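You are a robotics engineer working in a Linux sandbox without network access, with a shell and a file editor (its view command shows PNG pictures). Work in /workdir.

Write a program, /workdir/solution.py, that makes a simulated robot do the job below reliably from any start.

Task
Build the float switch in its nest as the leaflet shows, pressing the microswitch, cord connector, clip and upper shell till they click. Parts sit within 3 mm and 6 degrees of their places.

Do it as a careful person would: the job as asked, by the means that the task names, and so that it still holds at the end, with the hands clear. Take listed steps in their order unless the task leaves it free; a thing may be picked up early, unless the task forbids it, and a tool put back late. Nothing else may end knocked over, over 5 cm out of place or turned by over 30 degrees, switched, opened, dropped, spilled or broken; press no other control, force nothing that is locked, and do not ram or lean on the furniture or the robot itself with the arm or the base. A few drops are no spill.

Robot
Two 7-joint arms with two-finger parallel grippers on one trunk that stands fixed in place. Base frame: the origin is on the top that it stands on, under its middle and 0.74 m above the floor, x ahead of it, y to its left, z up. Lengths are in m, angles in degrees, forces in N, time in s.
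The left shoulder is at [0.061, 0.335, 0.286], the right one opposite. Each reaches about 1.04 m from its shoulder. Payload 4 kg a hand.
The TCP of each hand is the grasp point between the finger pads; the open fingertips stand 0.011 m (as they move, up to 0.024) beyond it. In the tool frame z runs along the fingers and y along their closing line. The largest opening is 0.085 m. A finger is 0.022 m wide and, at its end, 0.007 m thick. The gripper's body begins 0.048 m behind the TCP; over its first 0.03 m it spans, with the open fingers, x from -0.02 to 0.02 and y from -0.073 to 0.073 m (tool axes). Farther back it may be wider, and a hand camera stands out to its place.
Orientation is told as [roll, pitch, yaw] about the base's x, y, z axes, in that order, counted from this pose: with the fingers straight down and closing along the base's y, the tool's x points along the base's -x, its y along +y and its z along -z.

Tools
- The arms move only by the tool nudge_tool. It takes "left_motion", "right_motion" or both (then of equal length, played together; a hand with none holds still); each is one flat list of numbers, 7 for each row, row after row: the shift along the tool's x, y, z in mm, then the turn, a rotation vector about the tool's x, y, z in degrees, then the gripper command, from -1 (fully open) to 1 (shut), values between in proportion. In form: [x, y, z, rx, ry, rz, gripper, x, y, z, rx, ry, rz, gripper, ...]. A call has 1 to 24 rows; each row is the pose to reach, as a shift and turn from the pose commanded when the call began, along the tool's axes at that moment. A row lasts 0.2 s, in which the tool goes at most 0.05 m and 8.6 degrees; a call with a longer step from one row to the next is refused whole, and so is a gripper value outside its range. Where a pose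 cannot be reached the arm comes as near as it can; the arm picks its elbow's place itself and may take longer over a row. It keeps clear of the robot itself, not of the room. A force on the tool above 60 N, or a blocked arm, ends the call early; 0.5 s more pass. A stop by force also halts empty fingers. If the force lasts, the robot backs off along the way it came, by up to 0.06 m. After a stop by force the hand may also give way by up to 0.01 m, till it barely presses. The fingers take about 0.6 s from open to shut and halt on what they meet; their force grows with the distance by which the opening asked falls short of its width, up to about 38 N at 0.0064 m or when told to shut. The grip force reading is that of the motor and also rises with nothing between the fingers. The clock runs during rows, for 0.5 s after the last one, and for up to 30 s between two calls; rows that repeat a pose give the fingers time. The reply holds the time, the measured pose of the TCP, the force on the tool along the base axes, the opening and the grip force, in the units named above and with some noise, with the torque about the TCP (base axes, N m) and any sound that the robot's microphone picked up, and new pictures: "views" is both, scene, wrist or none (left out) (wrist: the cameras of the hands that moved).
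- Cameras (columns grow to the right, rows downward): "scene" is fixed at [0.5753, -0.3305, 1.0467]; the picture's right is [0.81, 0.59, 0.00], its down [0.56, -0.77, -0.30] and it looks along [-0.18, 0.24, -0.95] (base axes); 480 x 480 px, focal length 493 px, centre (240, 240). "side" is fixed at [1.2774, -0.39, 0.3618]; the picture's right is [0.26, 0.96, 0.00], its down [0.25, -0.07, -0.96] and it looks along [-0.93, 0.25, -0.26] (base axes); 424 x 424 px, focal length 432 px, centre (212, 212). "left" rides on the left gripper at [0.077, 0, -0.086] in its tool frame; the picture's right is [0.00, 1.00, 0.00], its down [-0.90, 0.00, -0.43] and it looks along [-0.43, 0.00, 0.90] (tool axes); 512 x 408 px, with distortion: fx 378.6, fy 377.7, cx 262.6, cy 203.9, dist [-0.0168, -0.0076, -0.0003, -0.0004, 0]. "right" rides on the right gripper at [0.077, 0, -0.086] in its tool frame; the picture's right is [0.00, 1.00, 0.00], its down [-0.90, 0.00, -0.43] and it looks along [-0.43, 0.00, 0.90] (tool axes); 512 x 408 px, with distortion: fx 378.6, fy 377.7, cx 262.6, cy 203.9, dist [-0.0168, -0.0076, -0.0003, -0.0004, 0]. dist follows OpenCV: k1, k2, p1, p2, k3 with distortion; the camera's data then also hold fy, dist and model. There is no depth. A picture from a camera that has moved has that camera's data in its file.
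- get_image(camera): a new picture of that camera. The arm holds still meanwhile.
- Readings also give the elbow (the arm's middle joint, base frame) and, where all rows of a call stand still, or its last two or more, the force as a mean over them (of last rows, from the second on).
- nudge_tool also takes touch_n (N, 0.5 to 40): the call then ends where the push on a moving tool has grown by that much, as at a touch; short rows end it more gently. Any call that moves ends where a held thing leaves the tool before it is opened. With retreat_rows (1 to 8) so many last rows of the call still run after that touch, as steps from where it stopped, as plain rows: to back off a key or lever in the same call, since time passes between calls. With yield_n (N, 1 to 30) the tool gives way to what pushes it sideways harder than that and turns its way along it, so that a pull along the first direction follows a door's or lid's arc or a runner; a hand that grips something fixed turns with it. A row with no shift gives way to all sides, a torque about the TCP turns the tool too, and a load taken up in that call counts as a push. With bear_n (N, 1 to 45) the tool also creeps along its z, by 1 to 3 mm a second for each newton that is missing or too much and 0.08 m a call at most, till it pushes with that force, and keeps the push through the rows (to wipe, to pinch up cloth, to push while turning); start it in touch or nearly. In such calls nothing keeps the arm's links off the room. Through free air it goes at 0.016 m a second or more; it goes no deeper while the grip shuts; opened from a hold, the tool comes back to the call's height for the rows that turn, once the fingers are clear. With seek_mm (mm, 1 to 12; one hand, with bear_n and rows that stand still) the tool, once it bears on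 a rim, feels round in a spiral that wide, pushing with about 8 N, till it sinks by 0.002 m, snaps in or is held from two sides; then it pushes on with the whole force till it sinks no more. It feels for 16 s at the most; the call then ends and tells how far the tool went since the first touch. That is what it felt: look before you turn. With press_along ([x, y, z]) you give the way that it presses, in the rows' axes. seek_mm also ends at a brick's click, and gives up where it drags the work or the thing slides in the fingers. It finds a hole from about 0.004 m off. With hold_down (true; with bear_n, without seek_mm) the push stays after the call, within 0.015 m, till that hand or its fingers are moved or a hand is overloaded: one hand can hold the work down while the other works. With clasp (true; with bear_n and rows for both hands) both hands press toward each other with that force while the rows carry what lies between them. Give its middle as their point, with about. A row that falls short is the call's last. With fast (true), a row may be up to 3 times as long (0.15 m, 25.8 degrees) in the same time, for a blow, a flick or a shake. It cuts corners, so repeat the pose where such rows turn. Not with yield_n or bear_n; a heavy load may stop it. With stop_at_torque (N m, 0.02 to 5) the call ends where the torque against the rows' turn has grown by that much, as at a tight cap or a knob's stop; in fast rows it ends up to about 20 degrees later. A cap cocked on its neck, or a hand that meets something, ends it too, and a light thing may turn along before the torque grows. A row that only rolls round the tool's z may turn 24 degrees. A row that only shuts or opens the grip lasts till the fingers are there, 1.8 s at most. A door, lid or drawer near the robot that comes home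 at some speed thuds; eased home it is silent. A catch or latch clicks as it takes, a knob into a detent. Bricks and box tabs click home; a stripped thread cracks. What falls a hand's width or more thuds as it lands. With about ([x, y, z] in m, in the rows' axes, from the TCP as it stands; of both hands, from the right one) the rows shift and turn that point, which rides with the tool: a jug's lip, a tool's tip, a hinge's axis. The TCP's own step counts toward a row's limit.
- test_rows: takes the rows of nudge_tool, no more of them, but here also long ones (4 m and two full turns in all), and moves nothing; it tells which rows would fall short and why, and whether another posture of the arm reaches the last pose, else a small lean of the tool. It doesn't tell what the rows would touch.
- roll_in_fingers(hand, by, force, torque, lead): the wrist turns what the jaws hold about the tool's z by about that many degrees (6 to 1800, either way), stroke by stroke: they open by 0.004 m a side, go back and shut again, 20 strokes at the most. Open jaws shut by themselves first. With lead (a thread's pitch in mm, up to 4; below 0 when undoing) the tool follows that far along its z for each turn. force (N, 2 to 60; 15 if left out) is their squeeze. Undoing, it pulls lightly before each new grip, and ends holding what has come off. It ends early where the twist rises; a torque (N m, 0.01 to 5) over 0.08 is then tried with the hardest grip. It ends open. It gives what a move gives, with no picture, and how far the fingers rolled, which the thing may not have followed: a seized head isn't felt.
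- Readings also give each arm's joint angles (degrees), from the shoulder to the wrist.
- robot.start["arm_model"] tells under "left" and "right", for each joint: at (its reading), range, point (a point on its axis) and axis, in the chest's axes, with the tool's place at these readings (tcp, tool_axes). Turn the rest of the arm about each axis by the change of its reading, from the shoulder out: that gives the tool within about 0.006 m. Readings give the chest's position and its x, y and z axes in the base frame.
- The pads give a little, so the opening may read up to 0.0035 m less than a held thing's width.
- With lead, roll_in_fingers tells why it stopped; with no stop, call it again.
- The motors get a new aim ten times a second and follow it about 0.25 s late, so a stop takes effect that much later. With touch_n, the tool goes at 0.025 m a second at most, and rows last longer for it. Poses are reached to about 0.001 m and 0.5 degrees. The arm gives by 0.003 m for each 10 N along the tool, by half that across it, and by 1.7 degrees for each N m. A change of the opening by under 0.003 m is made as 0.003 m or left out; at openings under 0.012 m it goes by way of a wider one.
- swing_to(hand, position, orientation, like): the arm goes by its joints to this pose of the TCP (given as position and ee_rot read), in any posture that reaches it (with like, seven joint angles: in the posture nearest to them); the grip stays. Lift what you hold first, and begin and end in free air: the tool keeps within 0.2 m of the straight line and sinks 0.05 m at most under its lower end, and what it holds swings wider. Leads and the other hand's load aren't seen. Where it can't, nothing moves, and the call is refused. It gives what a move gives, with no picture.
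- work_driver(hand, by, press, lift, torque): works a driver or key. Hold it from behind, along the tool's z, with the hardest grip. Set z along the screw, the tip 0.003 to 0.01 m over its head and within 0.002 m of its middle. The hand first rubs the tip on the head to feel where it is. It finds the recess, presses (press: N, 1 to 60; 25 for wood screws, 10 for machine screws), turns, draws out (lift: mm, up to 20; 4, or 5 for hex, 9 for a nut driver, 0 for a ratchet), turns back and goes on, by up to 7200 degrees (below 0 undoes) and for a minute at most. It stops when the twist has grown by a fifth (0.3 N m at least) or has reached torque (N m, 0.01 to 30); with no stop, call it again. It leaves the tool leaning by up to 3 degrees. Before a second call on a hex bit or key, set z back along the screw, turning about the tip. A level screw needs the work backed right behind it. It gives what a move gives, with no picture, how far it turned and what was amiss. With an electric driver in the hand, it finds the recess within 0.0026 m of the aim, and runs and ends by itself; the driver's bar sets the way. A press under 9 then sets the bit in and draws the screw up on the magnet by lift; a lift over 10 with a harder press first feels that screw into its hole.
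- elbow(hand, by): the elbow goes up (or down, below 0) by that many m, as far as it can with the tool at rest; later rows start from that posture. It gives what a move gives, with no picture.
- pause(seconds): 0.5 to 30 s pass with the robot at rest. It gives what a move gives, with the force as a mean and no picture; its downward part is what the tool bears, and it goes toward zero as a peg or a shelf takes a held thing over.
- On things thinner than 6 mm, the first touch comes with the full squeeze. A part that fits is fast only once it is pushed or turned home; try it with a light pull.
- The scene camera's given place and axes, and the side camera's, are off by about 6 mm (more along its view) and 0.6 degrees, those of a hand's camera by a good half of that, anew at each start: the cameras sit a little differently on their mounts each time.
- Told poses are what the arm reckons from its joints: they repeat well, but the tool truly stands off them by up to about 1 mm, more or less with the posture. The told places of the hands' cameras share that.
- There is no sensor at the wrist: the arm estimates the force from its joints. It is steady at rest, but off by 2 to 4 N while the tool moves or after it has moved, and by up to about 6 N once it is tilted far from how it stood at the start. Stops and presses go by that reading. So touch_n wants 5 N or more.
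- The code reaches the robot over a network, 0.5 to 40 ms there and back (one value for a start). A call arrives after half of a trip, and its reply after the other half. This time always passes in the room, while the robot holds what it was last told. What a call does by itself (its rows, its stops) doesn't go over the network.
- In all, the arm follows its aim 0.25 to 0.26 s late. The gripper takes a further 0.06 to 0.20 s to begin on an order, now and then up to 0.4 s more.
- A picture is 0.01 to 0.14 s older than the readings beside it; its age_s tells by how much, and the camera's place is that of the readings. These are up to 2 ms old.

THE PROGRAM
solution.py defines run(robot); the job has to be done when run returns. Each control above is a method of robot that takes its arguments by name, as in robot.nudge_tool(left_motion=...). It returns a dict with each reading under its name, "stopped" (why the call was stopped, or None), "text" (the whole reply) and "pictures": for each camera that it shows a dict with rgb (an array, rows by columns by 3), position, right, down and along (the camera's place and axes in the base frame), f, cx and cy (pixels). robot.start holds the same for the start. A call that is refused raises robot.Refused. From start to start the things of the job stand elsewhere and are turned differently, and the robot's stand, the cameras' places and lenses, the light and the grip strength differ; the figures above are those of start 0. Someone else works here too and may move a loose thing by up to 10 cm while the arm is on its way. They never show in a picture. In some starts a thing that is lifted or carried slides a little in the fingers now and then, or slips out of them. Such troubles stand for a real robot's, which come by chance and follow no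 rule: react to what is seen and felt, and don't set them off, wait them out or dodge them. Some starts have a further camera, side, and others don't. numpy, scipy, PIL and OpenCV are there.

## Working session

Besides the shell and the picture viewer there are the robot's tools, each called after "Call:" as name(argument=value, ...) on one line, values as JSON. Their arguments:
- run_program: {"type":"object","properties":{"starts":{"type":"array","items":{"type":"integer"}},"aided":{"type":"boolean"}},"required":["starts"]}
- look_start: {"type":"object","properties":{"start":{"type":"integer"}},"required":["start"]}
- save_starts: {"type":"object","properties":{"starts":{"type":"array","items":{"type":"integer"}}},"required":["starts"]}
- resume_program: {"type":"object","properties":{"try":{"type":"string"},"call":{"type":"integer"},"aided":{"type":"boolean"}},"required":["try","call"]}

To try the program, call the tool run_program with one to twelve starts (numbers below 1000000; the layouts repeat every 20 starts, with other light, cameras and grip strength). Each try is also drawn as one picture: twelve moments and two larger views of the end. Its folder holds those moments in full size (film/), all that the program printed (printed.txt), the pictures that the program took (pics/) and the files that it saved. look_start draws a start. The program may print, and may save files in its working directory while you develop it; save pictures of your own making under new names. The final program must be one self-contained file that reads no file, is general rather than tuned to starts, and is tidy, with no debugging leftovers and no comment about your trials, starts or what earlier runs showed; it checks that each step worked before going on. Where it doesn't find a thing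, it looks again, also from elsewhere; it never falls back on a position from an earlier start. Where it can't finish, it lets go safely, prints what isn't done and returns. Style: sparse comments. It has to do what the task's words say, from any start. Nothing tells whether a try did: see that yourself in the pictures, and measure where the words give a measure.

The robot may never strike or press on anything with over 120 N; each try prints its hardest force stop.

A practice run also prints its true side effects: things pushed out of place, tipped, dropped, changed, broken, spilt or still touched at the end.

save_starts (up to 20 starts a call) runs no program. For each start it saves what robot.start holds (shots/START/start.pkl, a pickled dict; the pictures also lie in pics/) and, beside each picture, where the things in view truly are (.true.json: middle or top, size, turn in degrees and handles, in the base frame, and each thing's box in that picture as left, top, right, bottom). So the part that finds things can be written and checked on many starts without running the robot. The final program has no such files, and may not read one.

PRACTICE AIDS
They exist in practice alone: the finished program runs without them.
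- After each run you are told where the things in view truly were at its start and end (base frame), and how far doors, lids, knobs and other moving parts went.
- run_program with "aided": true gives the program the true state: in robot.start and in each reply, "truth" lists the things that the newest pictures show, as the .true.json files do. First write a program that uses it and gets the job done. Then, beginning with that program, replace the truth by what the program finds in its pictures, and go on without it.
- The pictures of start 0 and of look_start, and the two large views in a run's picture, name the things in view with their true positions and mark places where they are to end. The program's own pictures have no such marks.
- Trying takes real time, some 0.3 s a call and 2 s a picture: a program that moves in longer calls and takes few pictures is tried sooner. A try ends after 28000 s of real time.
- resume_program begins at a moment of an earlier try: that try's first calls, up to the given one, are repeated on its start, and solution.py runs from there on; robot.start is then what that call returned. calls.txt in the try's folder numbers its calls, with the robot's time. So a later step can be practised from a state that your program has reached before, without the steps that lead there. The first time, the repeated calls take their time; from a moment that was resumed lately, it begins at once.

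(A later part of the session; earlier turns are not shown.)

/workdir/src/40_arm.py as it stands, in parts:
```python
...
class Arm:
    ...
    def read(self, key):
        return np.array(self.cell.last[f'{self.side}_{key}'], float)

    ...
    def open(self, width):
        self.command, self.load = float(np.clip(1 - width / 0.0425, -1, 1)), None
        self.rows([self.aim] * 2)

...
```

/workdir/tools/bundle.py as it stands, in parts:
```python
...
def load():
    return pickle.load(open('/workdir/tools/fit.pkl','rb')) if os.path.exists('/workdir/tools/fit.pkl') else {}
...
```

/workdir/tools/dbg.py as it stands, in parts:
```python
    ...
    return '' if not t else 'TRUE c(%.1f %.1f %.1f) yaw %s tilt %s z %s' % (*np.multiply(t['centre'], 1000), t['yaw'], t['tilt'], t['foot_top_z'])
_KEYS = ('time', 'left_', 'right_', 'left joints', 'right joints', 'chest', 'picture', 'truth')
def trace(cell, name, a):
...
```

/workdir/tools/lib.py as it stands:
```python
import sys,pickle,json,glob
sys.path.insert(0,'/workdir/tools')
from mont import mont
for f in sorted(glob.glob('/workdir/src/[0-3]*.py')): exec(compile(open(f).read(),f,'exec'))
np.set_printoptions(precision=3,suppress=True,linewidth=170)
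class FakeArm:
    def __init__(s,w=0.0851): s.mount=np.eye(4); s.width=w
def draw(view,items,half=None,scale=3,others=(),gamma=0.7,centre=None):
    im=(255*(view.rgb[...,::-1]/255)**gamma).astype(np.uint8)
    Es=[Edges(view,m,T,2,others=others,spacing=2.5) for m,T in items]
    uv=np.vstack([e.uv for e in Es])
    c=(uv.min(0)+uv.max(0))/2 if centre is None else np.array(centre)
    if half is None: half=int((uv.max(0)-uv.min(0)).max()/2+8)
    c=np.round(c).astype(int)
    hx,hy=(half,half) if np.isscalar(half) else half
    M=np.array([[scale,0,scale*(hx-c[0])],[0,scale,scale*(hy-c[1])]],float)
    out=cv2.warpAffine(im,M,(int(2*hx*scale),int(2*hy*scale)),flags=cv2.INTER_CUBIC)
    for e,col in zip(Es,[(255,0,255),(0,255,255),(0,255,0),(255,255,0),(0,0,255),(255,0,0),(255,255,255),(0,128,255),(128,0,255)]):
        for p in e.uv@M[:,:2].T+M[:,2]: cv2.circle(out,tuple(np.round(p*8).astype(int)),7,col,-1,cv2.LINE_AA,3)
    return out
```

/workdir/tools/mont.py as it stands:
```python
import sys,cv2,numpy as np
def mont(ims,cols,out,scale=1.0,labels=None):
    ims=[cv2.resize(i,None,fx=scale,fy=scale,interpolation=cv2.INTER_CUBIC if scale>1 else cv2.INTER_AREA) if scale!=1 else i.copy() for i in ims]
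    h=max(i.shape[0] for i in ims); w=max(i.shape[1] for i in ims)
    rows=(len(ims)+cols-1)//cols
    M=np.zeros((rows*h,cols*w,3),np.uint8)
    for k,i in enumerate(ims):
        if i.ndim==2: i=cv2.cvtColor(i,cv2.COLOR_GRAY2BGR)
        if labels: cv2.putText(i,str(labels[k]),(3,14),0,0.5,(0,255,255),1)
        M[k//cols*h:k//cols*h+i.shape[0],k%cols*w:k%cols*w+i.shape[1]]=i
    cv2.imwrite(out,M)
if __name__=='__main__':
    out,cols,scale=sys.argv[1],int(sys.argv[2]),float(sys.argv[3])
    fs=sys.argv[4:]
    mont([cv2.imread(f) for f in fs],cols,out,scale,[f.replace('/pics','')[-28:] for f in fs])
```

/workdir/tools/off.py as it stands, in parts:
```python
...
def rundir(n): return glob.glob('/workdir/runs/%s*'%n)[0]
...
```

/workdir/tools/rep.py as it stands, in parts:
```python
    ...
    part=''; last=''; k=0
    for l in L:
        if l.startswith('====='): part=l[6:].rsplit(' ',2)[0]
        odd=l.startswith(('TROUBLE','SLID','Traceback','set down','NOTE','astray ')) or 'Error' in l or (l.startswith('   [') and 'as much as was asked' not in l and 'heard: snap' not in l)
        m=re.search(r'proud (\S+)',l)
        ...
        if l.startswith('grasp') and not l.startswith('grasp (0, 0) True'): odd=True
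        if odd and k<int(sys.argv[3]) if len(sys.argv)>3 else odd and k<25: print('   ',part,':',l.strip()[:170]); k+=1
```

```bash
cd /workdir && sed -i "s/'NOTE','astray ')/'NOTE','astray ','   rivals')/; s/if odd and k</if 'astray took' in l: odd=False\n        if odd and k</" tools/rep.py && python3 tools/rep.py 25 25 90 | cut -c1-200
```

```text
## 025_start21 NOT DONE snaps 1 ['END sim time 942.5 calls 451 real 785']
    lower shell : TROUBLE TEST DROP of the lower shell 50.8 40
    lower shell : astray lower shell 23.036 0.817 (412.6 80.8 -0.4 | -0.0 0.0 139.2) lean 0.003 TRUE c(414.0 81.0 9.0) yaw 139.0 tilt 0 z [0.0, 0.017]
    lower shell : rivals [(178, 15.8, 0.65), (177, 11.4, 0.52), (170, 9.2, 0.44), (177, 8.8, 0.43), (178, 8.1, 0.38)]
    microswitch : TROUBLE TEST DROP of the microswitch 127.5 84
    microswitch : astray microswitch 8.681 0.753 (155.3 -168.1 10.3 | -180.0 -0.1 131.7) lean 179.866 TRUE c(156.0 -169.0 5.0) yaw 132.0 tilt 0 z [0.0, 0.011]
    microswitch : rivals [(16, 5.6, 0.52), (101, 5.2, 0.53), (122, 4.7, 0.51), (78, 4.6, 0.49), (90, 4.3, 0.43)]
    microswitch : grasp (42, 0) False right width 0.022 lie 90.135
    microswitch : TROUBLE the fingers did not close on the microswitch 161.2 99
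    microswitch : astray microswitch 9.878 0.769 (154.4 -167.2 0.1 | -0.0 -0.0 131.4) lean 0.004 TRUE c(155.0 -169.0 5.0) yaw 131.0 tilt 0 z [0.0, 0.011]
    microswitch : rivals [(180, 8.7, 0.74), (178, 8.0, 0.74), (180, 6.4, 0.57), (174, 5.6, 0.55), (99, 4.0, 0.46)]
    cord connector : TROUBLE TEST DROP of the cord connector 265.3 154
    cord connector : astray cord connector 6.594 0.687 (481.3 -58.4 17.4 | -89.5 6.7 157.0) lean 89.535 TRUE c(478.0 -65.0 18.0) yaw 157.0 tilt 90 z [0.008, 0.028]
    cord connector : rivals [(92, 3.4, 0.39), (93, 3.3, 0.36), (90, 3.2, 0.34), (92, 3.1, 0.34), (92, 3.0, 0.36)]
    cord connector : grasp (30, 0) False right width 0.031 lie 0.0
    cord connector : SLID (0.0 0.7 0.0 | 1.4 0.4 -0.4) kept 0.45 free 0.661 px 1.453 TRUE c(25.8 34.8 79.7) yaw 156 tilt 91 z [0.078, 0.097]
    cord connector : set down at (463.2 9.4 0.0 | 0.0 0.0 -83.2)
    cord connector : astray cord connector 4.333 0.457 (461.4 13.1 -1.3 | 1.0 9.0 -97.4) lean 9.021 TRUE c(462.0 9.0 8.0) yaw -94.0 tilt 180 z [0.0, 0.016]
    cord connector : rivals [(76, 4.1, 0.45), (104, 4.1, 0.45), (86, 3.9, 0.44), (72, 3.4, 0.39), (166, 2.8, 0.33)]
    cord connector : grasp (0, 0) False right width 0.016 lie 0.0
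    cord connector : set down at (472.7 8.6 0.0 | 0.0 0.0 0.0)
    cord connector : SLID (3.2 -0.0 -0.2 | 0.0 -9.5 0.0) kept 0.372 free 0.768 px 6.13 TRUE c(22.8 108.8 58.7) yaw -0 tilt 170 z [0.056, 0.077]
    cord connector : astray cord connector 8.067 0.696 (472.9 8.6 15.8 | -180.0 -0.0 0.5) lean 179.998 TRUE c(474.0 9.0 8.0) yaw 0.0 tilt 180 z [0.0, 0.016]
    cord connector : rivals [(0, 5.4, 0.5), (0, 5.4, 0.49), (8, 5.3, 0.51), (5, 5.1, 0.52), (90, 4.9, 0.46)]
    cord connector : grasp (48, 0) False right width 0.029 lie 90.002
    cord connector : set down at (456.7 7.8 7.9 | 90.0 -0.0 90.0)
    cord connector : astray cord connector 6.168 0.532 (458.3 9.5 8.0 | 90.0 -0.0 89.5) lean 90.002 TRUE c(467.0 9.0 8.0) yaw 90.0 tilt 90 z [0.0, 0.016]
    cord connector : rivals [(90, 6.1, 0.52), (92, 5.4, 0.5), (0, 4.3, 0.4), (2, 4.1, 0.41), (89, 3.3, 0.38)]
    cord connector : grasp (36, 0) False right width 0.029 lie 0.0
    cord connector : set down at (464.8 7.8 0.0 | -0.0 0.0 90.0)
    cord connector : [swing_to t=473.9] stopped (right hand): the held thing left the tool; the commanded pose is now the measured one
    cord connector : NOTE resync (-0.1 -3.4 -1.5 | 1.3 -0.3 -0.3)
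    cord connector : TROUBLE the cord connector slipped out of the fingers 473.9 245
    cord connector : astray cord connector 3.492 0.398 (440.4 -92.0 11.0 | -27.5 68.0 174.0) lean 70.58 TRUE c(445.0 -91.0 24.0) yaw -169.0 tilt 110 z [0.012, 0.036]
    cord connector : rivals [(109, 3.2, 0.37), (90, 2.4, 0.31), (89, 1.9, 0.27), (97, 1.8, 0.24), (39, 1.2, 0.25)]
    cord connector : astray cord connector 4.17 0.4 (448.3 -93.9 35.6 | 27.1 -76.1 -8.7) lean 77.688 TRUE c(445.0 -91.0 24.0) yaw -169.0 tilt 110 z [0.012, 0.036]
    cord connector : rivals [(102, 3.9, 0.39), (6, 3.0, 0.33), (31, 2.5, 0.29), (170, 2.5, 0.29), (80, 2.5, 0.29)]
    cord connector : astray cord connector 2.494 0.29 (595.3 -147.4 -3.4 | -39.4 -85.6 -4.1) lean 86.641 TRUE c(445.0 -91.0 24.0) yaw -169.0 tilt 110 z [0.012, 0.036]
    cord connector : rivals [(70, 2.5, 0.29), (93, 2.4, 0.29), (58, 2.2, 0.3), (122, 2.1, 0.29), (90, 2.1, 0.26)]
    cord connector : astray cord connector 3.115 0.336 (597.2 -158.0 3.8 | 26.7 -75.0 -91.3) lean 76.593 TRUE c(445.0 -91.0 24.0) yaw -169.0 tilt 110 z [0.012, 0.036]
    cord connector : rivals [(103, 3.1, 0.33), (103, 2.5, 0.31), (74, 2.4, 0.31), (90, 2.3, 0.29), (92, 2.3, 0.29)]
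    cord connector : astray cord connector 2.695 0.311 (593.1 -145.7 -5.0 | -16.5 -71.5 -5.7) lean 72.258 TRUE c(445.0 -91.0 24.0) yaw -169.0 tilt 110 z [0.012, 0.036]
    cord connector : rivals [(95, 2.6, 0.3), (33, 2.5, 0.3), (133, 2.4, 0.3), (102, 2.2, 0.27), (114, 2.1, 0.27)]
    cord connector : astray cord connector 3.12 0.337 (602.0 -145.7 15.0 | -132.7 -81.5 129.8) lean 95.741 TRUE c(445.0 -91.0 24.0) yaw -169.0 tilt 110 z [0.012, 0.036]
    cord connector : rivals [(86, 3.0, 0.34), (90, 2.7, 0.29), (94, 2.6, 0.3), (77, 2.4, 0.3), (84, 2.1, 0.27)]
    cord connector : astray cord connector 4.673 0.458 (290.4 -206.3 4.7 | -87.1 -8.9 -3.7) lean 87.121 TRUE c(445.0 -91.0 24.0) yaw -169.0 tilt 110 z [0.012, 0.036]
    cord connector : rivals [(88, 3.3, 0.36), (94, 3.3, 0.36), (78, 3.1, 0.33), (90, 3.1, 0.32), (95, 3.0, 0.36)]
    cord connector : grasp (-32, 6) False right width 0.031 lie 87.121
    cord connector : TROUBLE the cord connector is no longer there 635.0 313
    cord connector : astray cord connector 3.828 0.396 (292.5 -159.0 11.0 | 92.4 -0.2 -2.7) lean 92.38 TRUE c(445.0 -91.0 24.0) yaw -169.0 tilt 110 z [0.012, 0.036]
    cord connector : rivals [(94, 3.8, 0.39), (83, 3.5, 0.41), (90, 3.4, 0.35), (89, 3.3, 0.35), (90, 3.0, 0.32)]
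    cord connector : astray cord connector 1.617 0.257 (494.8 -100.9 41.5 | -108.1 -70.7 -32.9) lean 95.913 TRUE c(445.0 -91.0 24.0) yaw -169.0 tilt 110 z [0.012, 0.036]
    cord connector : rivals [(85, 1.6, 0.26), (92, 1.1, 0.2), (90, 0.9, 0.19), (90, 0.8, 0.18), (90, 0.8, 0.18)]
    cord connector : astray cord connector 2.889 0.321 (594.5 -152.1 -5.4 | 3.9 -67.7 -36.7) lean 67.784 TRUE c(445.0 -91.0 24.0) yaw -169.0 tilt 110 z [0.012, 0.036]
    cord connector : rivals [(104, 2.8, 0.31), (115, 2.7, 0.31), (91, 2.6, 0.31), (87, 2.5, 0.31), (47, 2.5, 0.3)]
    cord connector : astray cord connector 3.053 0.383 (606.8 -76.0 4.8 | -45.0 -0.0 -176.1) lean 45.0 TRUE c(445.0 -91.0 24.0) yaw -169.0 tilt 110 z [0.012, 0.036]
    cord connector : rivals [(91, 2.3, 0.28), (141, 2.2, 0.32), (84, 2.2, 0.27), (90, 2.1, 0.26), (48, 1.9, 0.25)]
    cord connector : astray cord connector 2.957 0.331 (580.9 -136.5 -1.8 | -131.3 -77.5 -81.0) lean 98.252 TRUE c(445.0 -91.0 24.0) yaw -169.0 tilt 110 z [0.012, 0.036]
    cord connector : rivals [(65, 2.8, 0.32), (92, 2.4, 0.29), (80, 2.4, 0.3), (92, 2.3, 0.29), (88, 2.3, 0.28)]
    cord connector : astray cord connector 3.877 0.436 (289.3 -193.0 -2.1 | 29.9 76.1 25.8) lean 78.0 TRUE c(445.0 -91.0 24.0) yaw -169.0 tilt 110 z [0.012, 0.036]
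    cord connector : rivals [(0, 3.5, 0.37), (22, 3.4, 0.4), (105, 3.4, 0.39), (9, 3.3, 0.39), (75, 3.3, 0.39)]
    cord connector : TROUBLE no hand can get at the cord connector 754.9 368
    cord connector : astray cord connector 4.329 0.41 (290.6 -205.9 14.6 | -93.1 -38.3 1.4) lean 92.424 TRUE c(445.0 -91.0 24.0) yaw -169.0 tilt 110 z [0.012, 0.036]
    cord connector : rivals [(101, 4.3, 0.42), (86, 4.1, 0.41), (93, 3.7, 0.4), (90, 3.6, 0.37), (110, 3.5, 0.36)]
    cord connector : grasp (0, 0) False left width 0.017 lie 92.424
    cord connector : TROUBLE the fingers did not close on the cord connector 782.6 380
    cord connector : astray cord connector 4.622 0.457 (292.1 -188.5 6.8 | 89.3 -8.8 -2.5) lean 89.353 TRUE c(445.0 -91.0 24.0) yaw -169.0 tilt 110 z [0.012, 0.036]
    cord connector : rivals [(90, 3.9, 0.38), (96, 3.6, 0.37), (92, 3.6, 0.4), (90, 3.5, 0.36), (90, 3.1, 0.34)]
    cord connector : grasp (32, -6) False right width 0.031 lie 89.353
    cord connector : [nudge_tool t=810.2] stopped in row 2 (right hand): the held thing left the tool; the commanded pose is now the measured one
    cord connector : TROUBLE stopped in row 2 (right hand): the held thing left the tool; the commanded pose is now the measured one 810.2 393
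    cord connector : astray cord connector 5.36 0.559 (263.6 -165.8 6.4 | 47.2 78.3 21.4) lean 82.101 TRUE c(445.0 -91.0 24.0) yaw -169.0 tilt 110 z [0.012, 0.036]
    cord connector : rivals [(101, 4.1, 0.4), (95, 4.0, 0.45), (85, 4.0, 0.45), (97, 4.0, 0.43), (79, 3.9, 0.4)]
    cord connector : grasp (0, 0) False left width 0.018 lie 82.101
    cord connector : TROUBLE the cord connector is no longer there 841.5 406
    cord connector : astray cord connector 4.7 0.463 (266.2 -177.7 8.2 | -91.6 0.6 -25.7) lean 91.646 TRUE c(445.0 -91.0 24.0) yaw -169.0 tilt 110 z [0.012, 0.036]
    cord connector : rivals [(87, 4.2, 0.42), (90, 3.4, 0.36), (87, 3.3, 0.34), (121, 3.3, 0.37), (92, 3.3, 0.34)]
    cord connector : grasp (-32, 6) False left width 0.016 lie 91.646
    cord connector : TROUBLE the fingers did not close on the cord connector 871.8 420
    cord connector : astray cord connector 5.054 0.455 (287.3 -168.6 8.1 | -90.0 0.0 53.6) lean 90.004 TRUE c(445.0 -91.0 24.0) yaw -169.0 tilt 110 z [0.012, 0.036]
    cord connector : rivals [(90, 4.0, 0.39), (90, 4.0, 0.39), (72, 3.8, 0.4), (89, 3.5, 0.37), (107, 3.3, 0.36)]
    cord connector : TROUBLE no hand can get at the cord connector 885.3 426
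    cord connector : astray cord connector 4.144 0.401 (289.7 -165.0 27.4 | -9.9 -80.4 65.9) lean 80.507 TRUE c(445.0 -91.0 24.0) yaw -169.0 tilt 110 z [0.012, 0.036]
    cord connector : rivals [(97, 3.0, 0.33), (80, 2.9, 0.32), (68, 2.9, 0.32), (100, 2.8, 0.3), (108, 2.6, 0.29)]
    cord connector : grasp (18, 0) False left width 0.016 lie 12.0
    cord connector : TROUBLE the fingers did not close on the cord connector 908.5 438
    cord connector : astray cord connector 3.892 0.402 (277.1 -174.8 9.2 | 67.8 -7.6 147.6) lean 67.976 TRUE c(445.0 -91.0 24.0) yaw -169.0 tilt 110 z [0.012, 0.036]
    cord connector : rivals [(34, 3.6, 0.4), (161, 3.6, 0.39), (128, 3.5, 0.37), (135, 3.3, 0.34), (0, 3.3, 0.35)]
    cord connector : grasp (0, 0) False right width 0.021 lie 67.976
    cord connector : TROUBLE the cord connector is no longer there 936.4 449
## 025_start22 DONE snaps 4 ['END sim time 1102.5 calls 670 real 887']
    lower shell : TROUBLE TEST DROP of the lower shell 41.0 31
    lower shell : astray lower shell 22.594 0.78 (350.5 -101.2 0.4 | -0.0 0.1 -114.6) lean 0.075 TRUE c(351.0 -101.0 9.0) yaw -114.0 tilt 0 z [0.0, 0.017]
    lower shell : rivals [(179, 16.2, 0.69), (178, 14.5, 0.59), (166, 8.3, 0.41), (84, 6.0, 0.38), (90, 5.9, 0.32)]
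    microswitch : TROUBLE TEST DROP of the microswitch 109.6 74
    microswitch : astray microswitch 10.743 0.813 (314.6 -86.3 0.0 | 0.0 -0.0 -17.6) lean 0.005 TRUE c(314.0 -86.0 5.0) yaw -17.0 tilt 0 z [0.0, 0.011]
    microswitch : rivals [(180, 8.7, 0.73), (180, 7.8, 0.71), (174, 4.7, 0.48), (62, 3.8, 0.39), (105, 3.8, 0.42)]
    cord connector : TROUBLE TEST DROP of the cord connector 185.1 128
    cord connector : astray cord connector 6.194 0.604 (445.2 23.2 8.2 | -90.0 -0.0 62.2) lean 89.998 TRUE c(438.0 27.0 8.0) yaw 62.0 tilt 90 z [0.0, 0.016]
    cord connector : rivals [(90, 6.1, 0.6), (91, 5.6, 0.6), (92, 2.6, 0.32), (85, 2.4, 0.31), (95, 2.3, 0.31)]
    cord connector : grasp (42, 0) False right width 0.029 lie 0.0
    cord connector : set down at (431.7 62.9 0.0 | 0.0 0.0 -90.1)
    cord connector : astray cord connector 3.819 0.376 (433.2 63.7 16.0 | -180.0 0.0 -88.5) lean 179.999 TRUE c(431.0 63.0 8.0) yaw -90.0 tilt 0 z [0.0, 0.016]
    cord connector : rivals [(0, 3.6, 0.36), (87, 3.5, 0.37), (90, 3.4, 0.34), (7, 2.9, 0.33), (102, 2.8, 0.33)]
    cord connector : astray cord connector 7.329 0.629 (431.1 63.5 -0.1 | 0.0 0.0 -90.3) lean 0.0 TRUE c(431.0 63.0 8.0) yaw -90.0 tilt 0 z [0.0, 0.016]
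    cord connector : rivals [(180, 7.1, 0.61), (90, 4.6, 0.43), (177, 4.5, 0.43), (87, 4.0, 0.42), (97, 3.4, 0.43)]
    ball cage : [nudge_tool t=351.8] the left upper arm leant on something, up to 127 N / hardest press of base, trunk or arm so far: 109 N / stops so far: 1 / stopped in row 8 (left han
    ball cage : TROUBLE stopped in row 8 (left hand): the arm was blocked (upper arm on something outside); the commanded pose is now the measured one 351.8 217
    ball cage : set down at (415.6 62.1 0.0 | 0.0 0.0 -0.1)
    ball cage : [swing_to t=354.3] the left upper arm leant on something, up to 65 N / hardest press of base, trunk or arm so far: 109 N / stops so far: 1
    ball cage : [swing_to t=356.6] hardest press of base, trunk or arm so far: 109 N / stops so far: 1
    ball cage : [swing_to t=359.0] hardest press of base, trunk or arm so far: 109 N / stops so far: 1
    ball cage : [swing_to t=361.3] hardest press of base, trunk or arm so far: 109 N / stops so far: 1
    ball cage : [nudge_tool t=364.0] hardest press of base, trunk or arm so far: 109 N / stops so far: 1
    ball cage : [nudge_tool t=367.9] hardest press of base, trunk or arm so far: 109 N / stops so far: 1
    ball cage : [nudge_tool t=369.1] hardest press of base, trunk or arm so far: 109 N / stops so far: 1
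    ball cage : [nudge_tool t=370.4] hardest press of base, trunk or arm so far: 109 N / stops so far: 1
    ball cage : [swing_to t=371.2] hardest press of base, trunk or arm so far: 109 N / stops so far: 1
    ball cage : [nudge_tool t=372.7] hardest press of base, trunk or arm so far: 109 N / stops so far: 1
    ball cage : [nudge_tool t=375.5] hardest press of base, trunk or arm so far: 109 N / stops so far: 1
    ball cage : [nudge_tool t=377.3] hardest press of base, trunk or arm so far: 109 N / stops so far: 1
    ball cage : [nudge_tool t=378.7] hardest press of base, trunk or arm so far: 109 N / stops so far: 1
    ball cage : [nudge_tool t=380.1] hardest press of base, trunk or arm so far: 109 N / stops so far: 1
    ball cage : [swing_to t=382.2] hardest press of base, trunk or arm so far: 109 N / stops so far: 1
    ball cage : [nudge_tool t=384.3] hardest press of base, trunk or arm so far: 109 N / stops so far: 1
    ball cage : [nudge_tool t=385.5] hardest press of base, trunk or arm so far: 109 N / stops so far: 1
    ball cage : [nudge_tool t=390.8] hardest press of base, trunk or arm so far: 109 N / stops so far: 1
    ball cage : [nudge_tool t=392.6] hardest press of base, trunk or arm so far: 109 N / stops so far: 1
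    ball cage : [nudge_tool t=393.7] hardest press of base, trunk or arm so far: 109 N / stops so far: 1
    striker : [swing_to t=396.7] hardest press of base, trunk or arm so far: 109 N / stops so far: 1
    striker : [nudge_tool t=397.9] hardest press of base, trunk or arm so far: 109 N / stops so far: 1
    striker : [nudge_tool t=400.6] hardest press of base, trunk or arm so far: 109 N / stops so far: 1
    striker : [nudge_tool t=402.6] hardest press of base, trunk or arm so far: 109 N / stops so far: 1
    striker : [nudge_tool t=403.9] hardest press of base, trunk or arm so far: 109 N / stops so far: 1
    striker : [nudge_tool t=405.3] hardest press of base, trunk or arm so far: 109 N / stops so far: 1
    striker : [nudge_tool t=407.2] hardest press of base, trunk or arm so far: 109 N / stops so far: 1
    striker : [nudge_tool t=408.3] hardest press of base, trunk or arm so far: 109 N / stops so far: 1
    striker : [nudge_tool t=410.0] hardest press of base, trunk or arm so far: 109 N / stops so far: 1
    striker : [nudge_tool t=411.4] hardest press of base, trunk or arm so far: 109 N / stops so far: 1
    striker : TROUBLE TEST DROP of the striker 411.4 263
    striker : [nudge_tool t=412.3] hardest press of base, trunk or arm so far: 109 N / stops so far: 1
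    striker : [swing_to t=413.2] hardest press of base, trunk or arm so far: 109 N / stops so far: 1
    striker : [nudge_tool t=414.8] hardest press of base, trunk or arm so far: 109 N / stops so far: 1
    striker : [swing_to t=420.7] hardest press of base, trunk or arm so far: 109 N / stops so far: 1
    striker : astray striker 7.054 0.686 (210.6 -98.1 6.5 | 90.0 30.7 -117.7) lean 90.0 TRUE c(202.0 -94.0 7.0) yaw -118.0 tilt 90 z [-0.005, 0.019]
    striker : rivals [(90, 6.9, 0.68), (90, 6.4, 0.68), (90, 5.9, 0.51), (90, 5.7, 0.51), (90, 5.7, 0.51)]
    striker : grasp (24, 0) False right width 0.019 lie 24.0
    striker : [swing_to t=428.4] hardest press of base, trunk or arm so far: 109 N / stops so far: 1
    striker : [swing_to t=435.3] hardest press of base, trunk or arm so far: 109 N / stops so far: 1
    striker : [nudge_tool t=436.4] hardest press of base, trunk or arm so far: 109 N / stops so far: 1
    striker : [nudge_tool t=440.1] hardest press of base, trunk or arm so far: 109 N / stops so far: 1
    striker : [nudge_tool t=443.3] hardest press of base, trunk or arm so far: 109 N / stops so far: 1
    striker : [nudge_tool t=444.6] hardest press of base, trunk or arm so far: 109 N / stops so far: 1
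    striker : [nudge_tool t=446.4] hardest press of base, trunk or arm so far: 109 N / stops so far: 1
    striker : set down at (257.6 -107.3 2.5 | 20.9 12.0 -118.7)
    striker : [swing_to t=450.6] hardest press of base, trunk or arm so far: 109 N / stops so far: 1
    striker : [swing_to t=454.4] hardest press of base, trunk or arm so far: 109 N / stops so far: 1
    striker : SLID (-6.6 -1.7 0.4 | 2.0 1.2 -0.0) kept 0.15 free 0.412 px 21.04 TRUE c(-247.9 -56.9 65.1) yaw -90 tilt 156 z [0.06, 0.086]
    striker : [nudge_tool t=457.2] hardest press of base, trunk or arm so far: 109 N / stops so far: 1
    striker : [nudge_tool t=462.2] hardest press of base, trunk or arm so far: 109 N / stops so far: 1
    striker : [nudge_tool t=463.8] hardest press of base, trunk or arm so far: 109 N / stops so far: 1
    striker : [swing_to t=465.5] hardest press of base, trunk or arm so far: 109 N / stops so far: 1
    striker : [swing_to t=467.3] hardest press of base, trunk or arm so far: 109 N / stops so far: 1
    striker : [swing_to t=473.4] hardest press of base, trunk or arm so far: 109 N / stops so far: 1
    striker : astray striker 7.41 0.724 (259.6 -112.8 -0.6 | -0.0 0.0 -85.4) lean 0.009 TRUE c(258.0 -114.0 10.0) yaw -85.0 tilt 180 z [0.0, 0.02]
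    striker : rivals [(180, 7.4, 0.72), (179, 6.8, 0.72), (180, 2.8, 0.34), (0, 2.8, 0.33), (180, 2.7, 0.32)]
    striker : [swing_to t=479.4] hardest press of base, trunk or arm so far: 109 N / stops so far: 1
    striker : [swing_to t=483.1] hardest press of base, trunk or arm so far: 109 N / stops so far: 1
    striker : [nudge_tool t=484.6] hardest press of base, trunk or arm so far: 109 N / stops so far: 1
    striker : [nudge_tool t=488.2] hardest press of base, trunk or arm so far: 109 N / stops so far: 1
    striker : [nudge_tool t=490.2] hardest press of base, trunk or arm so far: 109 N / stops so far: 1
    striker : [nudge_tool t=491.5] hardest press of base, trunk or arm so far: 109 N / stops so far: 1
    striker : [nudge_tool t=493.3] hardest press of base, trunk or arm so far: 109 N / stops so far: 1
    striker : [swing_to t=497.2] hardest press of base, trunk or arm so far: 109 N / stops so far: 1
    striker : [nudge_tool t=499.0] hardest press of base, trunk or arm so far: 109 N / stops so far: 1
    striker : [nudge_tool t=500.2] hardest press of base, trunk or arm so far: 109 N / stops so far: 1
    striker : [nudge_tool t=505.3] hardest press of base, trunk or arm so far: 109 N / stops so far: 1
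    striker : [nudge_tool t=506.6] hardest press of base, trunk or arm so far: 109 N / stops so far: 1
    striker : [nudge_tool t=507.7] hardest press of base, trunk or arm so far: 109 N / stops so far: 1
    steel ball : [swing_to t=509.2] hardest press of base, trunk or arm so far: 109 N / stops so far: 1
    steel ball : [nudge_tool t=510.8] hardest press of base, trunk or arm so far: 109 N / stops so far: 1
## 025_start23 NOT DONE snaps 0 ['END sim time 800.2 calls 509 real 740']
    lower shell : TROUBLE TEST DROP of the lower shell 38.6 31
    lower shell : astray lower shell 17.452 0.639 (375.5 -167.8 -0.2 | -0.0 0.0 -126.8) lean 0.015 TRUE c(377.0 -167.0 9.0) yaw -127.0 tilt 0 z [0.0, 0.017]
    lower shell : rivals [(178, 12.5, 0.53), (178, 12.4, 0.52), (178, 11.5, 0.52), (172, 9.7, 0.45), (178, 5.6, 0.29)]
    microswitch : TROUBLE TEST DROP of the microswitch 104.8 73
    microswitch : astray microswitch 5.415 0.514 (409.7 -30.0 -0.7 | -4.6 14.3 -5.2) lean 15.027 TRUE c(411.0 -29.0 5.0) yaw -5.0 tilt 180 z [0.0, 0.011]
    microswitch : rivals [(161, 4.6, 0.48), (163, 4.2, 0.44), (159, 4.1, 0.43), (89, 2.5, 0.38), (90, 2.1, 0.32)]
    microswitch : grasp (0, 0) False left width 0.028 lie 0.0
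    microswitch : TROUBLE the microswitch is no longer there 126.1 84
    microswitch : astray microswitch 6.123 0.535 (412.1 -29.5 -0.4 | -0.0 0.0 -4.9) lean 0.001 TRUE c(411.0 -29.0 5.0) yaw -5.0 tilt 180 z [0.0, 0.011]
    microswitch : rivals [(180, 5.9, 0.57), (169, 4.7, 0.48), (87, 4.1, 0.46), (92, 3.6, 0.4), (85, 3.2, 0.35)]
    microswitch : grasp (-8, 0) False right width 0.028 lie 0.0
    microswitch : set down at (374.0 8.8 0.0 | 0.0 0.0 -0.0)
    microswitch : astray microswitch 8.822 0.725 (373.9 9.7 -0.6 | -0.0 -0.0 -0.6) lean 0.005 TRUE c(371.0 9.0 5.0) yaw 0.0 tilt 180 z [0.0, 0.011]
    microswitch : rivals [(180, 8.2, 0.75), (179, 7.6, 0.76), (180, 6.4, 0.6), (179, 5.9, 0.61), (0, 5.4, 0.48)]
    microswitch : SLID (0.2 -0.1 -1.3 | 0.0 -8.6 0.2) kept 0.139 free 0.554 px 7.734 TRUE c(20.6 -0.5 54.9) yaw 0 tilt 179 z [0.057, 0.068]
    microswitch : SLID (-0.4 -0.0 -0.6 | 0.0 8.2 0.2) kept 0.434 free 0.655 px 3.981 TRUE c(19.7 -0.1 25.0) yaw 0 tilt 173 z [0.026, 0.039]
    microswitch : TROUBLE no click microswitch
    microswitch : grasp (0, 0) False left width 0.028 lie 0.0
    microswitch : SLID (-1.1 -0.0 -1.5 | -0.0 -3.4 -0.2) kept 0.321 free 0.534 px 2.591 TRUE c(19.7 0.6 77.1) yaw 0 tilt 180 z [0.079, 0.09]
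    microswitch : set down at (494.0 56.8 0.0 | 0.0 0.0 -0.2)
    microswitch : astray microswitch 7.384 0.691 (495.7 56.8 9.8 | 180.0 -0.1 -0.6) lean 179.873 TRUE c(495.0 57.0 5.0) yaw -1.0 tilt 180 z [0.0, 0.011]
    microswitch : rivals [(0, 6.7, 0.57), (2, 6.2, 0.58), (180, 5.5, 0.54), (180, 5.5, 0.54), (178, 5.1, 0.54)]
    microswitch : grasp (36, 0) False left width 0.022 lie 90.125
    microswitch : SLID (2.6 3.5 3.7 | -26.1 -0.2 0.2) kept 0.338 free 0.628 px 28.88 TRUE c(-7.6 106.5 77.1) yaw 0 tilt 180 z [0.079, 0.09]
    microswitch : set down at (459.7 56.1 13.9 | 90.1 -0.0 90.0)
    microswitch : astray microswitch 7.779 0.617 (470.1 54.5 -0.1 | -0.0 -0.0 89.1) lean 0.002 TRUE c(470.0 54.0 5.0) yaw 89.0 tilt 180 z [0.0, 0.011]
    microswitch : rivals [(180, 7.5, 0.66), (173, 6.2, 0.6), (165, 5.2, 0.52), (165, 4.2, 0.45), (100, 3.3, 0.37)]
    microswitch : TROUBLE no click microswitch
    microswitch : grasp (0, 0) False left width 0.028 lie 0.0
    microswitch : set down at (470.0 56.8 0.0 | 0.0 0.0 -0.2)
    microswitch : astray microswitch 7.39 0.692 (470.6 56.9 9.9 | 180.0 -0.1 0.6) lean 179.873 TRUE c(470.0 58.0 5.0) yaw 0.0 tilt 180 z [0.0, 0.011]
    microswitch : rivals [(0, 6.7, 0.58), (3, 6.2, 0.56), (180, 5.5, 0.54), (177, 5.1, 0.54), (0, 4.7, 0.43)]
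    microswitch : grasp (42, 0) False right width 0.022 lie 90.127
    microswitch : SLID (0.5 1.1 4.0 | -20.9 0.3 -0.2) kept 0.548 free 0.778 px 24.909 TRUE c(-34.1 107.4 76.1) yaw -2 tilt 179 z [0.079, 0.09]
    microswitch : set down at (459.7 56.1 13.9 | 90.1 -0.0 89.9)
    microswitch : astray microswitch 10.02 0.759 (469.4 57.2 -0.0 | -0.0 0.0 89.5) lean 0.001 TRUE c(468.0 55.0 5.0) yaw 90.0 tilt 180 z [0.0, 0.011]
    microswitch : rivals [(180, 9.4, 0.79), (180, 9.4, 0.79), (180, 9.4, 0.79), (179, 8.5, 0.78), (177, 8.0, 0.73)]
    microswitch : SLID (-0.9 -0.1 -0.6 | 0.0 5.7 -0.2) kept 0.328 free 0.744 px 2.398 TRUE c(-37.1 105.4 76.1) yaw 89 tilt 180 z [0.079, 0.089]
    microswitch : SLID (1.0 -0.0 -1.9 | -0.0 -5.2 0.1) kept 0.141 free 0.633 px 4.407 TRUE c(22.3 0.6 55.1) yaw 0 tilt 174 z [0.057, 0.069]
    microswitch : [nudge_tool t=528.7] stops so far: 1 / stopped in row 3 (left hand): the arm was blocked; the commanded pose is now the measured one
    microswitch : TROUBLE stopped in row 3 (left hand): the arm was blocked; the commanded pose is now the measured one 528.7 324
    microswitch : [nudge_tool t=529.8] stops so far: 1
    microswitch : [swing_to t=530.9] stops so far: 1
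    microswitch : [nudge_tool t=532.4] stops so far: 1
    microswitch : [nudge_tool t=534.0] stops so far: 1
    microswitch : [nudge_tool t=535.9] stops so far: 1
    microswitch : [nudge_tool t=539.0] stops so far: 1
    microswitch : [nudge_tool t=540.3] stops so far: 1
    microswitch : [nudge_tool t=541.5] stops so far: 1
    microswitch : [nudge_tool t=542.6] stops so far: 1
    microswitch : [nudge_tool t=543.7] stops so far: 1
    microswitch : [nudge_tool t=544.8] stops so far: 1
    microswitch : [nudge_tool t=546.0] stops so far: 1
    microswitch : [nudge_tool t=547.1] stops so far: 1
    microswitch : [nudge_tool t=548.2] stops so far: 1
    microswitch : [nudge_tool t=549.3] stops so far: 1
    microswitch : [nudge_tool t=550.4] stops so far: 1
    microswitch : [nudge_tool t=552.1] stops so far: 2 / stopped in row 3 (left hand): the arm was blocked; the commanded pose is now the measured one
    microswitch : TROUBLE stopped in row 3 (left hand): the arm was blocked; the commanded pose is now the measured one 552.1 343
    microswitch : [nudge_tool t=553.2] stops so far: 2
    microswitch : [swing_to t=554.2] stops so far: 2
    microswitch : [nudge_tool t=555.8] stops so far: 2
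    microswitch : [nudge_tool t=557.5] stops so far: 2
    microswitch : [nudge_tool t=559.4] stops so far: 2
    microswitch : [nudge_tool t=562.6] stops so far: 2
    microswitch : [nudge_tool t=563.9] stops so far: 2
    microswitch : [nudge_tool t=565.0] stops so far: 2
    microswitch : [nudge_tool t=566.1] stops so far: 2
    microswitch : [nudge_tool t=567.2] stops so far: 2
    microswitch : [nudge_tool t=568.4] stops so far: 2
    microswitch : [nudge_tool t=569.5] stops so far: 2
    microswitch : [nudge_tool t=570.6] stops so far: 2
    microswitch : [nudge_tool t=571.7] stops so far: 2
    microswitch : [nudge_tool t=572.9] stops so far: 2
    microswitch : [nudge_tool t=574.0] stops so far: 2
    microswitch : [nudge_tool t=575.6] stops so far: 3 / stopped in row 3 (left hand): the arm was blocked; the commanded pose is now the measured one
    microswitch : TROUBLE stopped in row 3 (left hand): the arm was blocked; the commanded pose is now the measured one 575.6 362
    microswitch : [nudge_tool t=576.8] stops so far: 3
    microswitch : [swing_to t=577.8] stops so far: 3
    microswitch : [nudge_tool t=579.3] stops so far: 3
    microswitch : [nudge_tool t=581.1] stops so far: 3
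    microswitch : [nudge_tool t=583.0] stops so far: 3
    microswitch : [nudge_tool t=586.1] stops so far: 3
    microswitch : [nudge_tool t=587.4] stops so far: 3
    microswitch : [nudge_tool t=588.5] stops so far: 3
    microswitch : [nudge_tool t=589.7] stops so far: 3
    microswitch : [nudge_tool t=590.8] stops so far: 3
    microswitch : [nudge_tool t=591.9] stops so far: 3
    microswitch : [nudge_tool t=593.0] stops so far: 3
    microswitch : [nudge_tool t=594.2] stops so far: 3
## 025_start24 NOT DONE snaps 1 ['END sim time 308.8 calls 168 real 316']
    lower shell : TROUBLE TEST DROP of the lower shell 51.4 40
    lower shell : astray lower shell 19.58 0.707 (326.5 -113.0 -1.3 | -0.0 0.0 -131.9) lean 0.046 TRUE c(327.0 -113.0 9.0) yaw -131.0 tilt 0 z [0.0, 0.017]
    lower shell : rivals [(178, 12.0, 0.51), (178, 12.0, 0.51), (177, 10.5, 0.49), (177, 10.5, 0.49), (163, 5.2, 0.3)]
    microswitch : TROUBLE TEST DROP of the microswitch 132.5 92
    microswitch : astray microswitch 10.083 0.789 (520.1 -159.1 -1.1 | 0.0 0.0 -164.5) lean 0.007 TRUE c(520.0 -158.0 5.0) yaw -165.0 tilt 0 z [0.0, 0.011]
    microswitch : rivals [(180, 8.0, 0.71), (173, 6.4, 0.63), (77, 4.3, 0.48), (107, 3.8, 0.43), (74, 3.8, 0.41)]
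    cord connector : TROUBLE TEST DROP of the cord connector 220.9 145
    cord connector : astray cord connector 5.654 0.52 (600.6 -163.9 5.2 | -79.1 -13.9 133.7) lean 79.409 TRUE c(594.0 -169.0 8.0) yaw 138.0 tilt 90 z [0.0, 0.016]
    cord connector : rivals [(99, 5.5, 0.52), (97, 4.3, 0.47), (83, 4.3, 0.47), (88, 3.6, 0.39), (92, 3.6, 0.38)]
    cord connector : grasp (36, 0) False right width 0.031 lie 0.0
    cord connector : SLID (1.4 -0.8 -0.1 | -8.9 -2.5 0.4) kept 0.302 free 0.562 px 3.423 TRUE c(89.9 -117.3 84.0) yaw 137 tilt 90 z [0.083, 0.099]
    cord connector : TROUBLE no room for the cord connector 250.7 161
    cord connector : TROUBLE no room for the cord connector 250.7 161
    cord connector : TROUBLE no room for the cord connector 250.7 161
    cord connector : TROUBLE no room for the cord connector 250.7 161
    cord connector : TROUBLE no room for the cord connector 250.7 161
    cord connector : TROUBLE no room for the cord connector 250.7 161
    cord connector : TROUBLE no room for the cord connector 250.7 161
    cord connector : TROUBLE no room for the cord connector 250.7 161
    cord connector : TROUBLE no room for the cord connector 250.7 161
    cord connector : TROUBLE no room for the cord connector 250.7 161
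    cord connector : TROUBLE no room for the cord connector 250.7 161
    cord connector : TROUBLE no room for the cord connector 250.7 161
    cord connector : TROUBLE no room for the cord connector 250.7 161
    cord connector : TROUBLE no room for the cord connector 250.7 161
```

```bash
cd /workdir && sed -i "s/_KEYS = ('time',/_KEYS = ('hardest press', 'stops so far', 'time',/" tools/dbg.py && sed -i "s/^    for l in L:/    for l in L:\n        if re.search(r'\\\\] (hardest press.*|stops so far: \\\\d+)\$',l) and 'stopped' not in l: continue/" tools/rep.py && grep -n "leant" runs/*/notes.txt | cut -c1-300; grep -n -B12 "leant" runs/025_start22/notes.txt | head -30 | cut -c1-200; cat > /tmp/a.py <<'EOF'
exec(open('/workdir/tools/off.py').read())
start,log=pickle.load(open(rundir('025_start22')+'/log.pkl','rb'))
for i in range(204,222):
    k,a,o=log[i]
    if 'left_position' in o: print(i,k,o['time'],o['left_position'],o['left_ee_rot'],o['left_joint angles'],o['left_elbow'],o['left_contact_force'], a.get('hand',''), list(a)[:1])
print(log[216][2]['text'][:1500])
print(start['arm_model']['left']['point'], start['chest position'])
EOF
python3 /tmp/a.py; ls runs/025_start22/film; grep -h "^nest \|^leaflet" runs/025_start22/notes.txt | head -3
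```

```text
runs/025_start22/notes.txt:150:   [nudge_tool t=351.8] the left upper arm leant on something, up to 127 N / hardest press of base, trunk or arm so far: 109 N / stops so far: 1 / stopped in row 8 (left hand): the arm was blocked (upper arm on something outside); the commanded pose is now the measured
runs/025_start22/notes.txt:154:   [swing_to t=354.3] the left upper arm leant on something, up to 65 N / hardest press of base, trunk or arm so far: 109 N / stops so far: 1
138-push 0.016 [ 1.2  2.  21.6] (-0.8 -0.5 -0.3 | -0.6 1.1 -0.1)
139-   [nudge_tool t=327.6] heard: snap
140-push 0.019 [ 1.8  1.1 24.2] (-0.7 -0.8 0.5 | -0.8 1.2 -0.1)
141-nest moved (-0.0 -0.0 -0.1 | 0.0 0.0 -0.0) 0.86 / lower shell (-0.5 0.1 0.0 | -0.0 0.0 -0.0) 0.79
142-built cord connector (0.5 -0.0 0.2 | 0.3 0.1 0.0) 0.805 TRUE c(56.9 -0.3 13.9) yaw 0 tilt 0 z [0.014, 0.03]
143-===== ball cage 332.2 204
144-recognise ball cage 0.702 (387.6 141.9 0.3 | -0.0 -0.0 -87.4) colour 0.867
145-grasp (0, 0) True left width 0.027 lie None
146-track (387.6 141.5 0.7 | -0.0 0.0 -87.5) 0.74
147-track (387.9 141.4 0.7 | -0.0 0.0 -87.6) 0.697
148-gripped (388.2 141.6 0.6 | -0.0 -0.0 -87.5) 0.646 width 0.027 in hand (-0.2 -0.1 -0.3 | -0.3 -0.2 -0.0)
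149-in hand (-0.1 -0.0 -0.0 | 0.0 0.3 0.0) kept 0.611 free 0.621 px 0.303 0.027
150:   [nudge_tool t=351.8] the left upper arm leant on something, up to 127 N / hardest press of base, trunk or arm so far: 109 N / stops so far: 1 / stopped in row 8 (left hand): the arm was blocked
151-TROUBLE stopped in row 8 (left hand): the arm was blocked (upper arm on something outside); the commanded pose is now the measured one 351.8 217
152-===== ball cage 351.8 217
153-set down at (415.6 62.1 0.0 | 0.0 0.0 -0.1)
154:   [swing_to t=354.3] the left upper arm leant on something, up to 65 N / hardest press of base, trunk or arm so far: 109 N / stops so far: 1
204 swing_to 335.6 [0.3875, 0.1469, 0.0903] [0.1, 0.3, 179.9] [28.9, 27.6, -0.2, 117.8, 0.2, 34.3, -29.1] [0.234, 0.24, 0.659] [-0.9, -0.7, 1.4] left ['hand']
206 swing_to 341.1 [0.3883, 0.1421, 0.09] [-0.2, 0.0, 92.6] [29.8, 28.0, 0.0, 117.1, 0.3, 34.7, 57.4] [0.2341, 0.237, 0.6568] [0.6, 0.2, 2.5] left ['hand']
207 nudge_tool 342.2 [0.3883, 0.1421, 0.0899] [-0.2, 0.0, 92.6] [29.8, 28.0, 0.0, 117.1, 0.3, 34.7, 57.4] [0.2341, 0.237, 0.6568] [0.7, 0.0, 2.6]  ['left_motion']
209 nudge_tool 345.0 [0.3879, 0.1412, 0.0447] [-0.2, -0.1, 92.6] [29.7, 34.0, -0.2, 119.1, 0.6, 26.8, 57.0] [0.267, 0.218, 0.6349] [2.1, -0.6, 1.7]  ['left_motion']
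211 nudge_tool 346.9 [0.3881, 0.1414, 0.0355] [-0.2, 0.0, 92.6] [29.7, 35.3, -0.2, 119.3, 0.7, 25.2, 56.9] [0.274, 0.2139, 0.6291] [0.6, -1.0, 2.6]  ['left_motion']
212 nudge_tool 348.2 [0.3881, 0.1414, 0.0355] [-0.2, 0.0, 92.6] [29.7, 35.3, -0.2, 119.3, 0.7, 25.2, 56.9] [0.274, 0.2139, 0.6291] [0.9, -1.0, 2.8]  ['left_motion']
214 nudge_tool 349.6 [0.3878, 0.141, 0.0908] [-0.2, 0.0, 92.6] [29.3, 27.9, -0.8, 117.0, 0.9, 34.9, 56.6] [0.234, 0.238, 0.6579] [1.5, 0.4, -0.8]  ['left_motion']
216 nudge_tool 351.8 [0.3867, 0.1336, 0.0954] [-10.1, 28.9, 90.0] [-24.4, 35.9, -46.8, 135.9, -17.1, 0.2, 92.1] [0.2779, 0.4371, 0.6289] [-4.2, -10.5, 8.8]  ['left_motion']
217 swing_to 354.3 [0.3879, 0.1092, 0.0936] [7.0, 23.6, 114.8] [-9.7, 32.5, -35.5, 127.0, -14.6, 14.3, 61.1] [0.279, 0.3739, 0.643] [1.5, -1.6, 3.0] left ['hand']
218 swing_to 356.6 [0.3919, 0.0915, 0.0927] [13.4, 11.1, 136.5] [6.7, 31.1, -22.5, 118.6, -10.7, 26.3, 28.6] [0.2749, 0.3111, 0.647] [-0.8, 0.4, 2.4] left ['hand']
219 swing_to 359.0 [0.4018, 0.077, 0.0916] [9.2, 1.3, 157.6] [22.3, 31.8, -10.5, 111.0, -6.0, 35.2, -3.8] [0.266, 0.2511, 0.6441] [-2.8, -0.6, 0.5] left ['hand']
220 swing_to 361.3 [0.4156, 0.0622, 0.0903] [-0.2, 0.0, 179.7] [37.3, 34.2, 0.6, 104.0, -0.2, 42.0, -36.4] [0.2509, 0.1909, 0.6342] [-1.2, 0.1, -0.1] left ['hand']
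time: 351.8
left_position: [0.3867, 0.1336, 0.0954]
left_ee_rot: [-10.1, 28.9, 90.0]
left_contact_force: [-4.2, -10.5, 8.8]
left_moment: [1.46, -0.18, 0.37]
left_width: 0.0269
left_grasp_force: 59.3
left_joint angles: [-24.4, 35.9, -46.8, 135.9, -17.1, 0.2, 92.1]
left_elbow: [0.2779, 0.4371, 0.6289]
right_position: [0.2271, -0.5689, 0.5597]
right_ee_rot: [-8.9, 8.0, 78.0]
right_contact_force: [-1.1, -0.7, 0.5]
right_moment: [0.28, 0.03, 0.0]
right_width: 0.0419
right_grasp_force: 0.1
right_joint angles: [-54.2, -6.1, 0.9, 65.7, -0.1, 108.4, -46.3]
right_elbow: [0.0298, -0.2968, 0.7039]
left joints allow a turn about the tool's z of: [270.0, -360.0]
the left upper arm leant on something, up to 127 N
chest position: [-0.0001, -0.0003, 0.2859]
chest axes: [[1.0, 0.0, 0.0004], [0.0, 1.0, 0.0016], [-0.0004, -0.0016, 1.0]]
hardest press of base, trunk or arm so far: 109 N
stops so far: 1
stopped in row 8 (left hand): the arm was blocked (upper arm on something outside); the commanded pose is now the measured one
[[0.06, 0.33, -0.1283], [0.0594, 0.3353, 0.0], [0.1193, 0.3483, 0.2014], [0.1766, 0.3495, 0.4039], [0.3411, 0.2306, 0.3561], [0.4262, 0.1728, 0.3312], [0.4264, 0.1725, 0.1637]] [-0.0, 0.0001, 0.2859]
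00_0s.png
01_32s.png
02_79s.png
03_120s.png
04_170s.png
05_251s.png
06_382s.png
07_533s.png
08_702s.png
09_826s.png
10_966s.png
11_1102s.png
nest (508.9 -52.1 0.0 | 0.0 0.0 0.0) 0.875
leaflet (496.9 215.9 0.0 | 0.0 0.0 -5.0) 0.537
nest (503.6 -49.9 0.1 | 0.0 -0.0 -0.2) 0.792 [0.79, 0.34]
```

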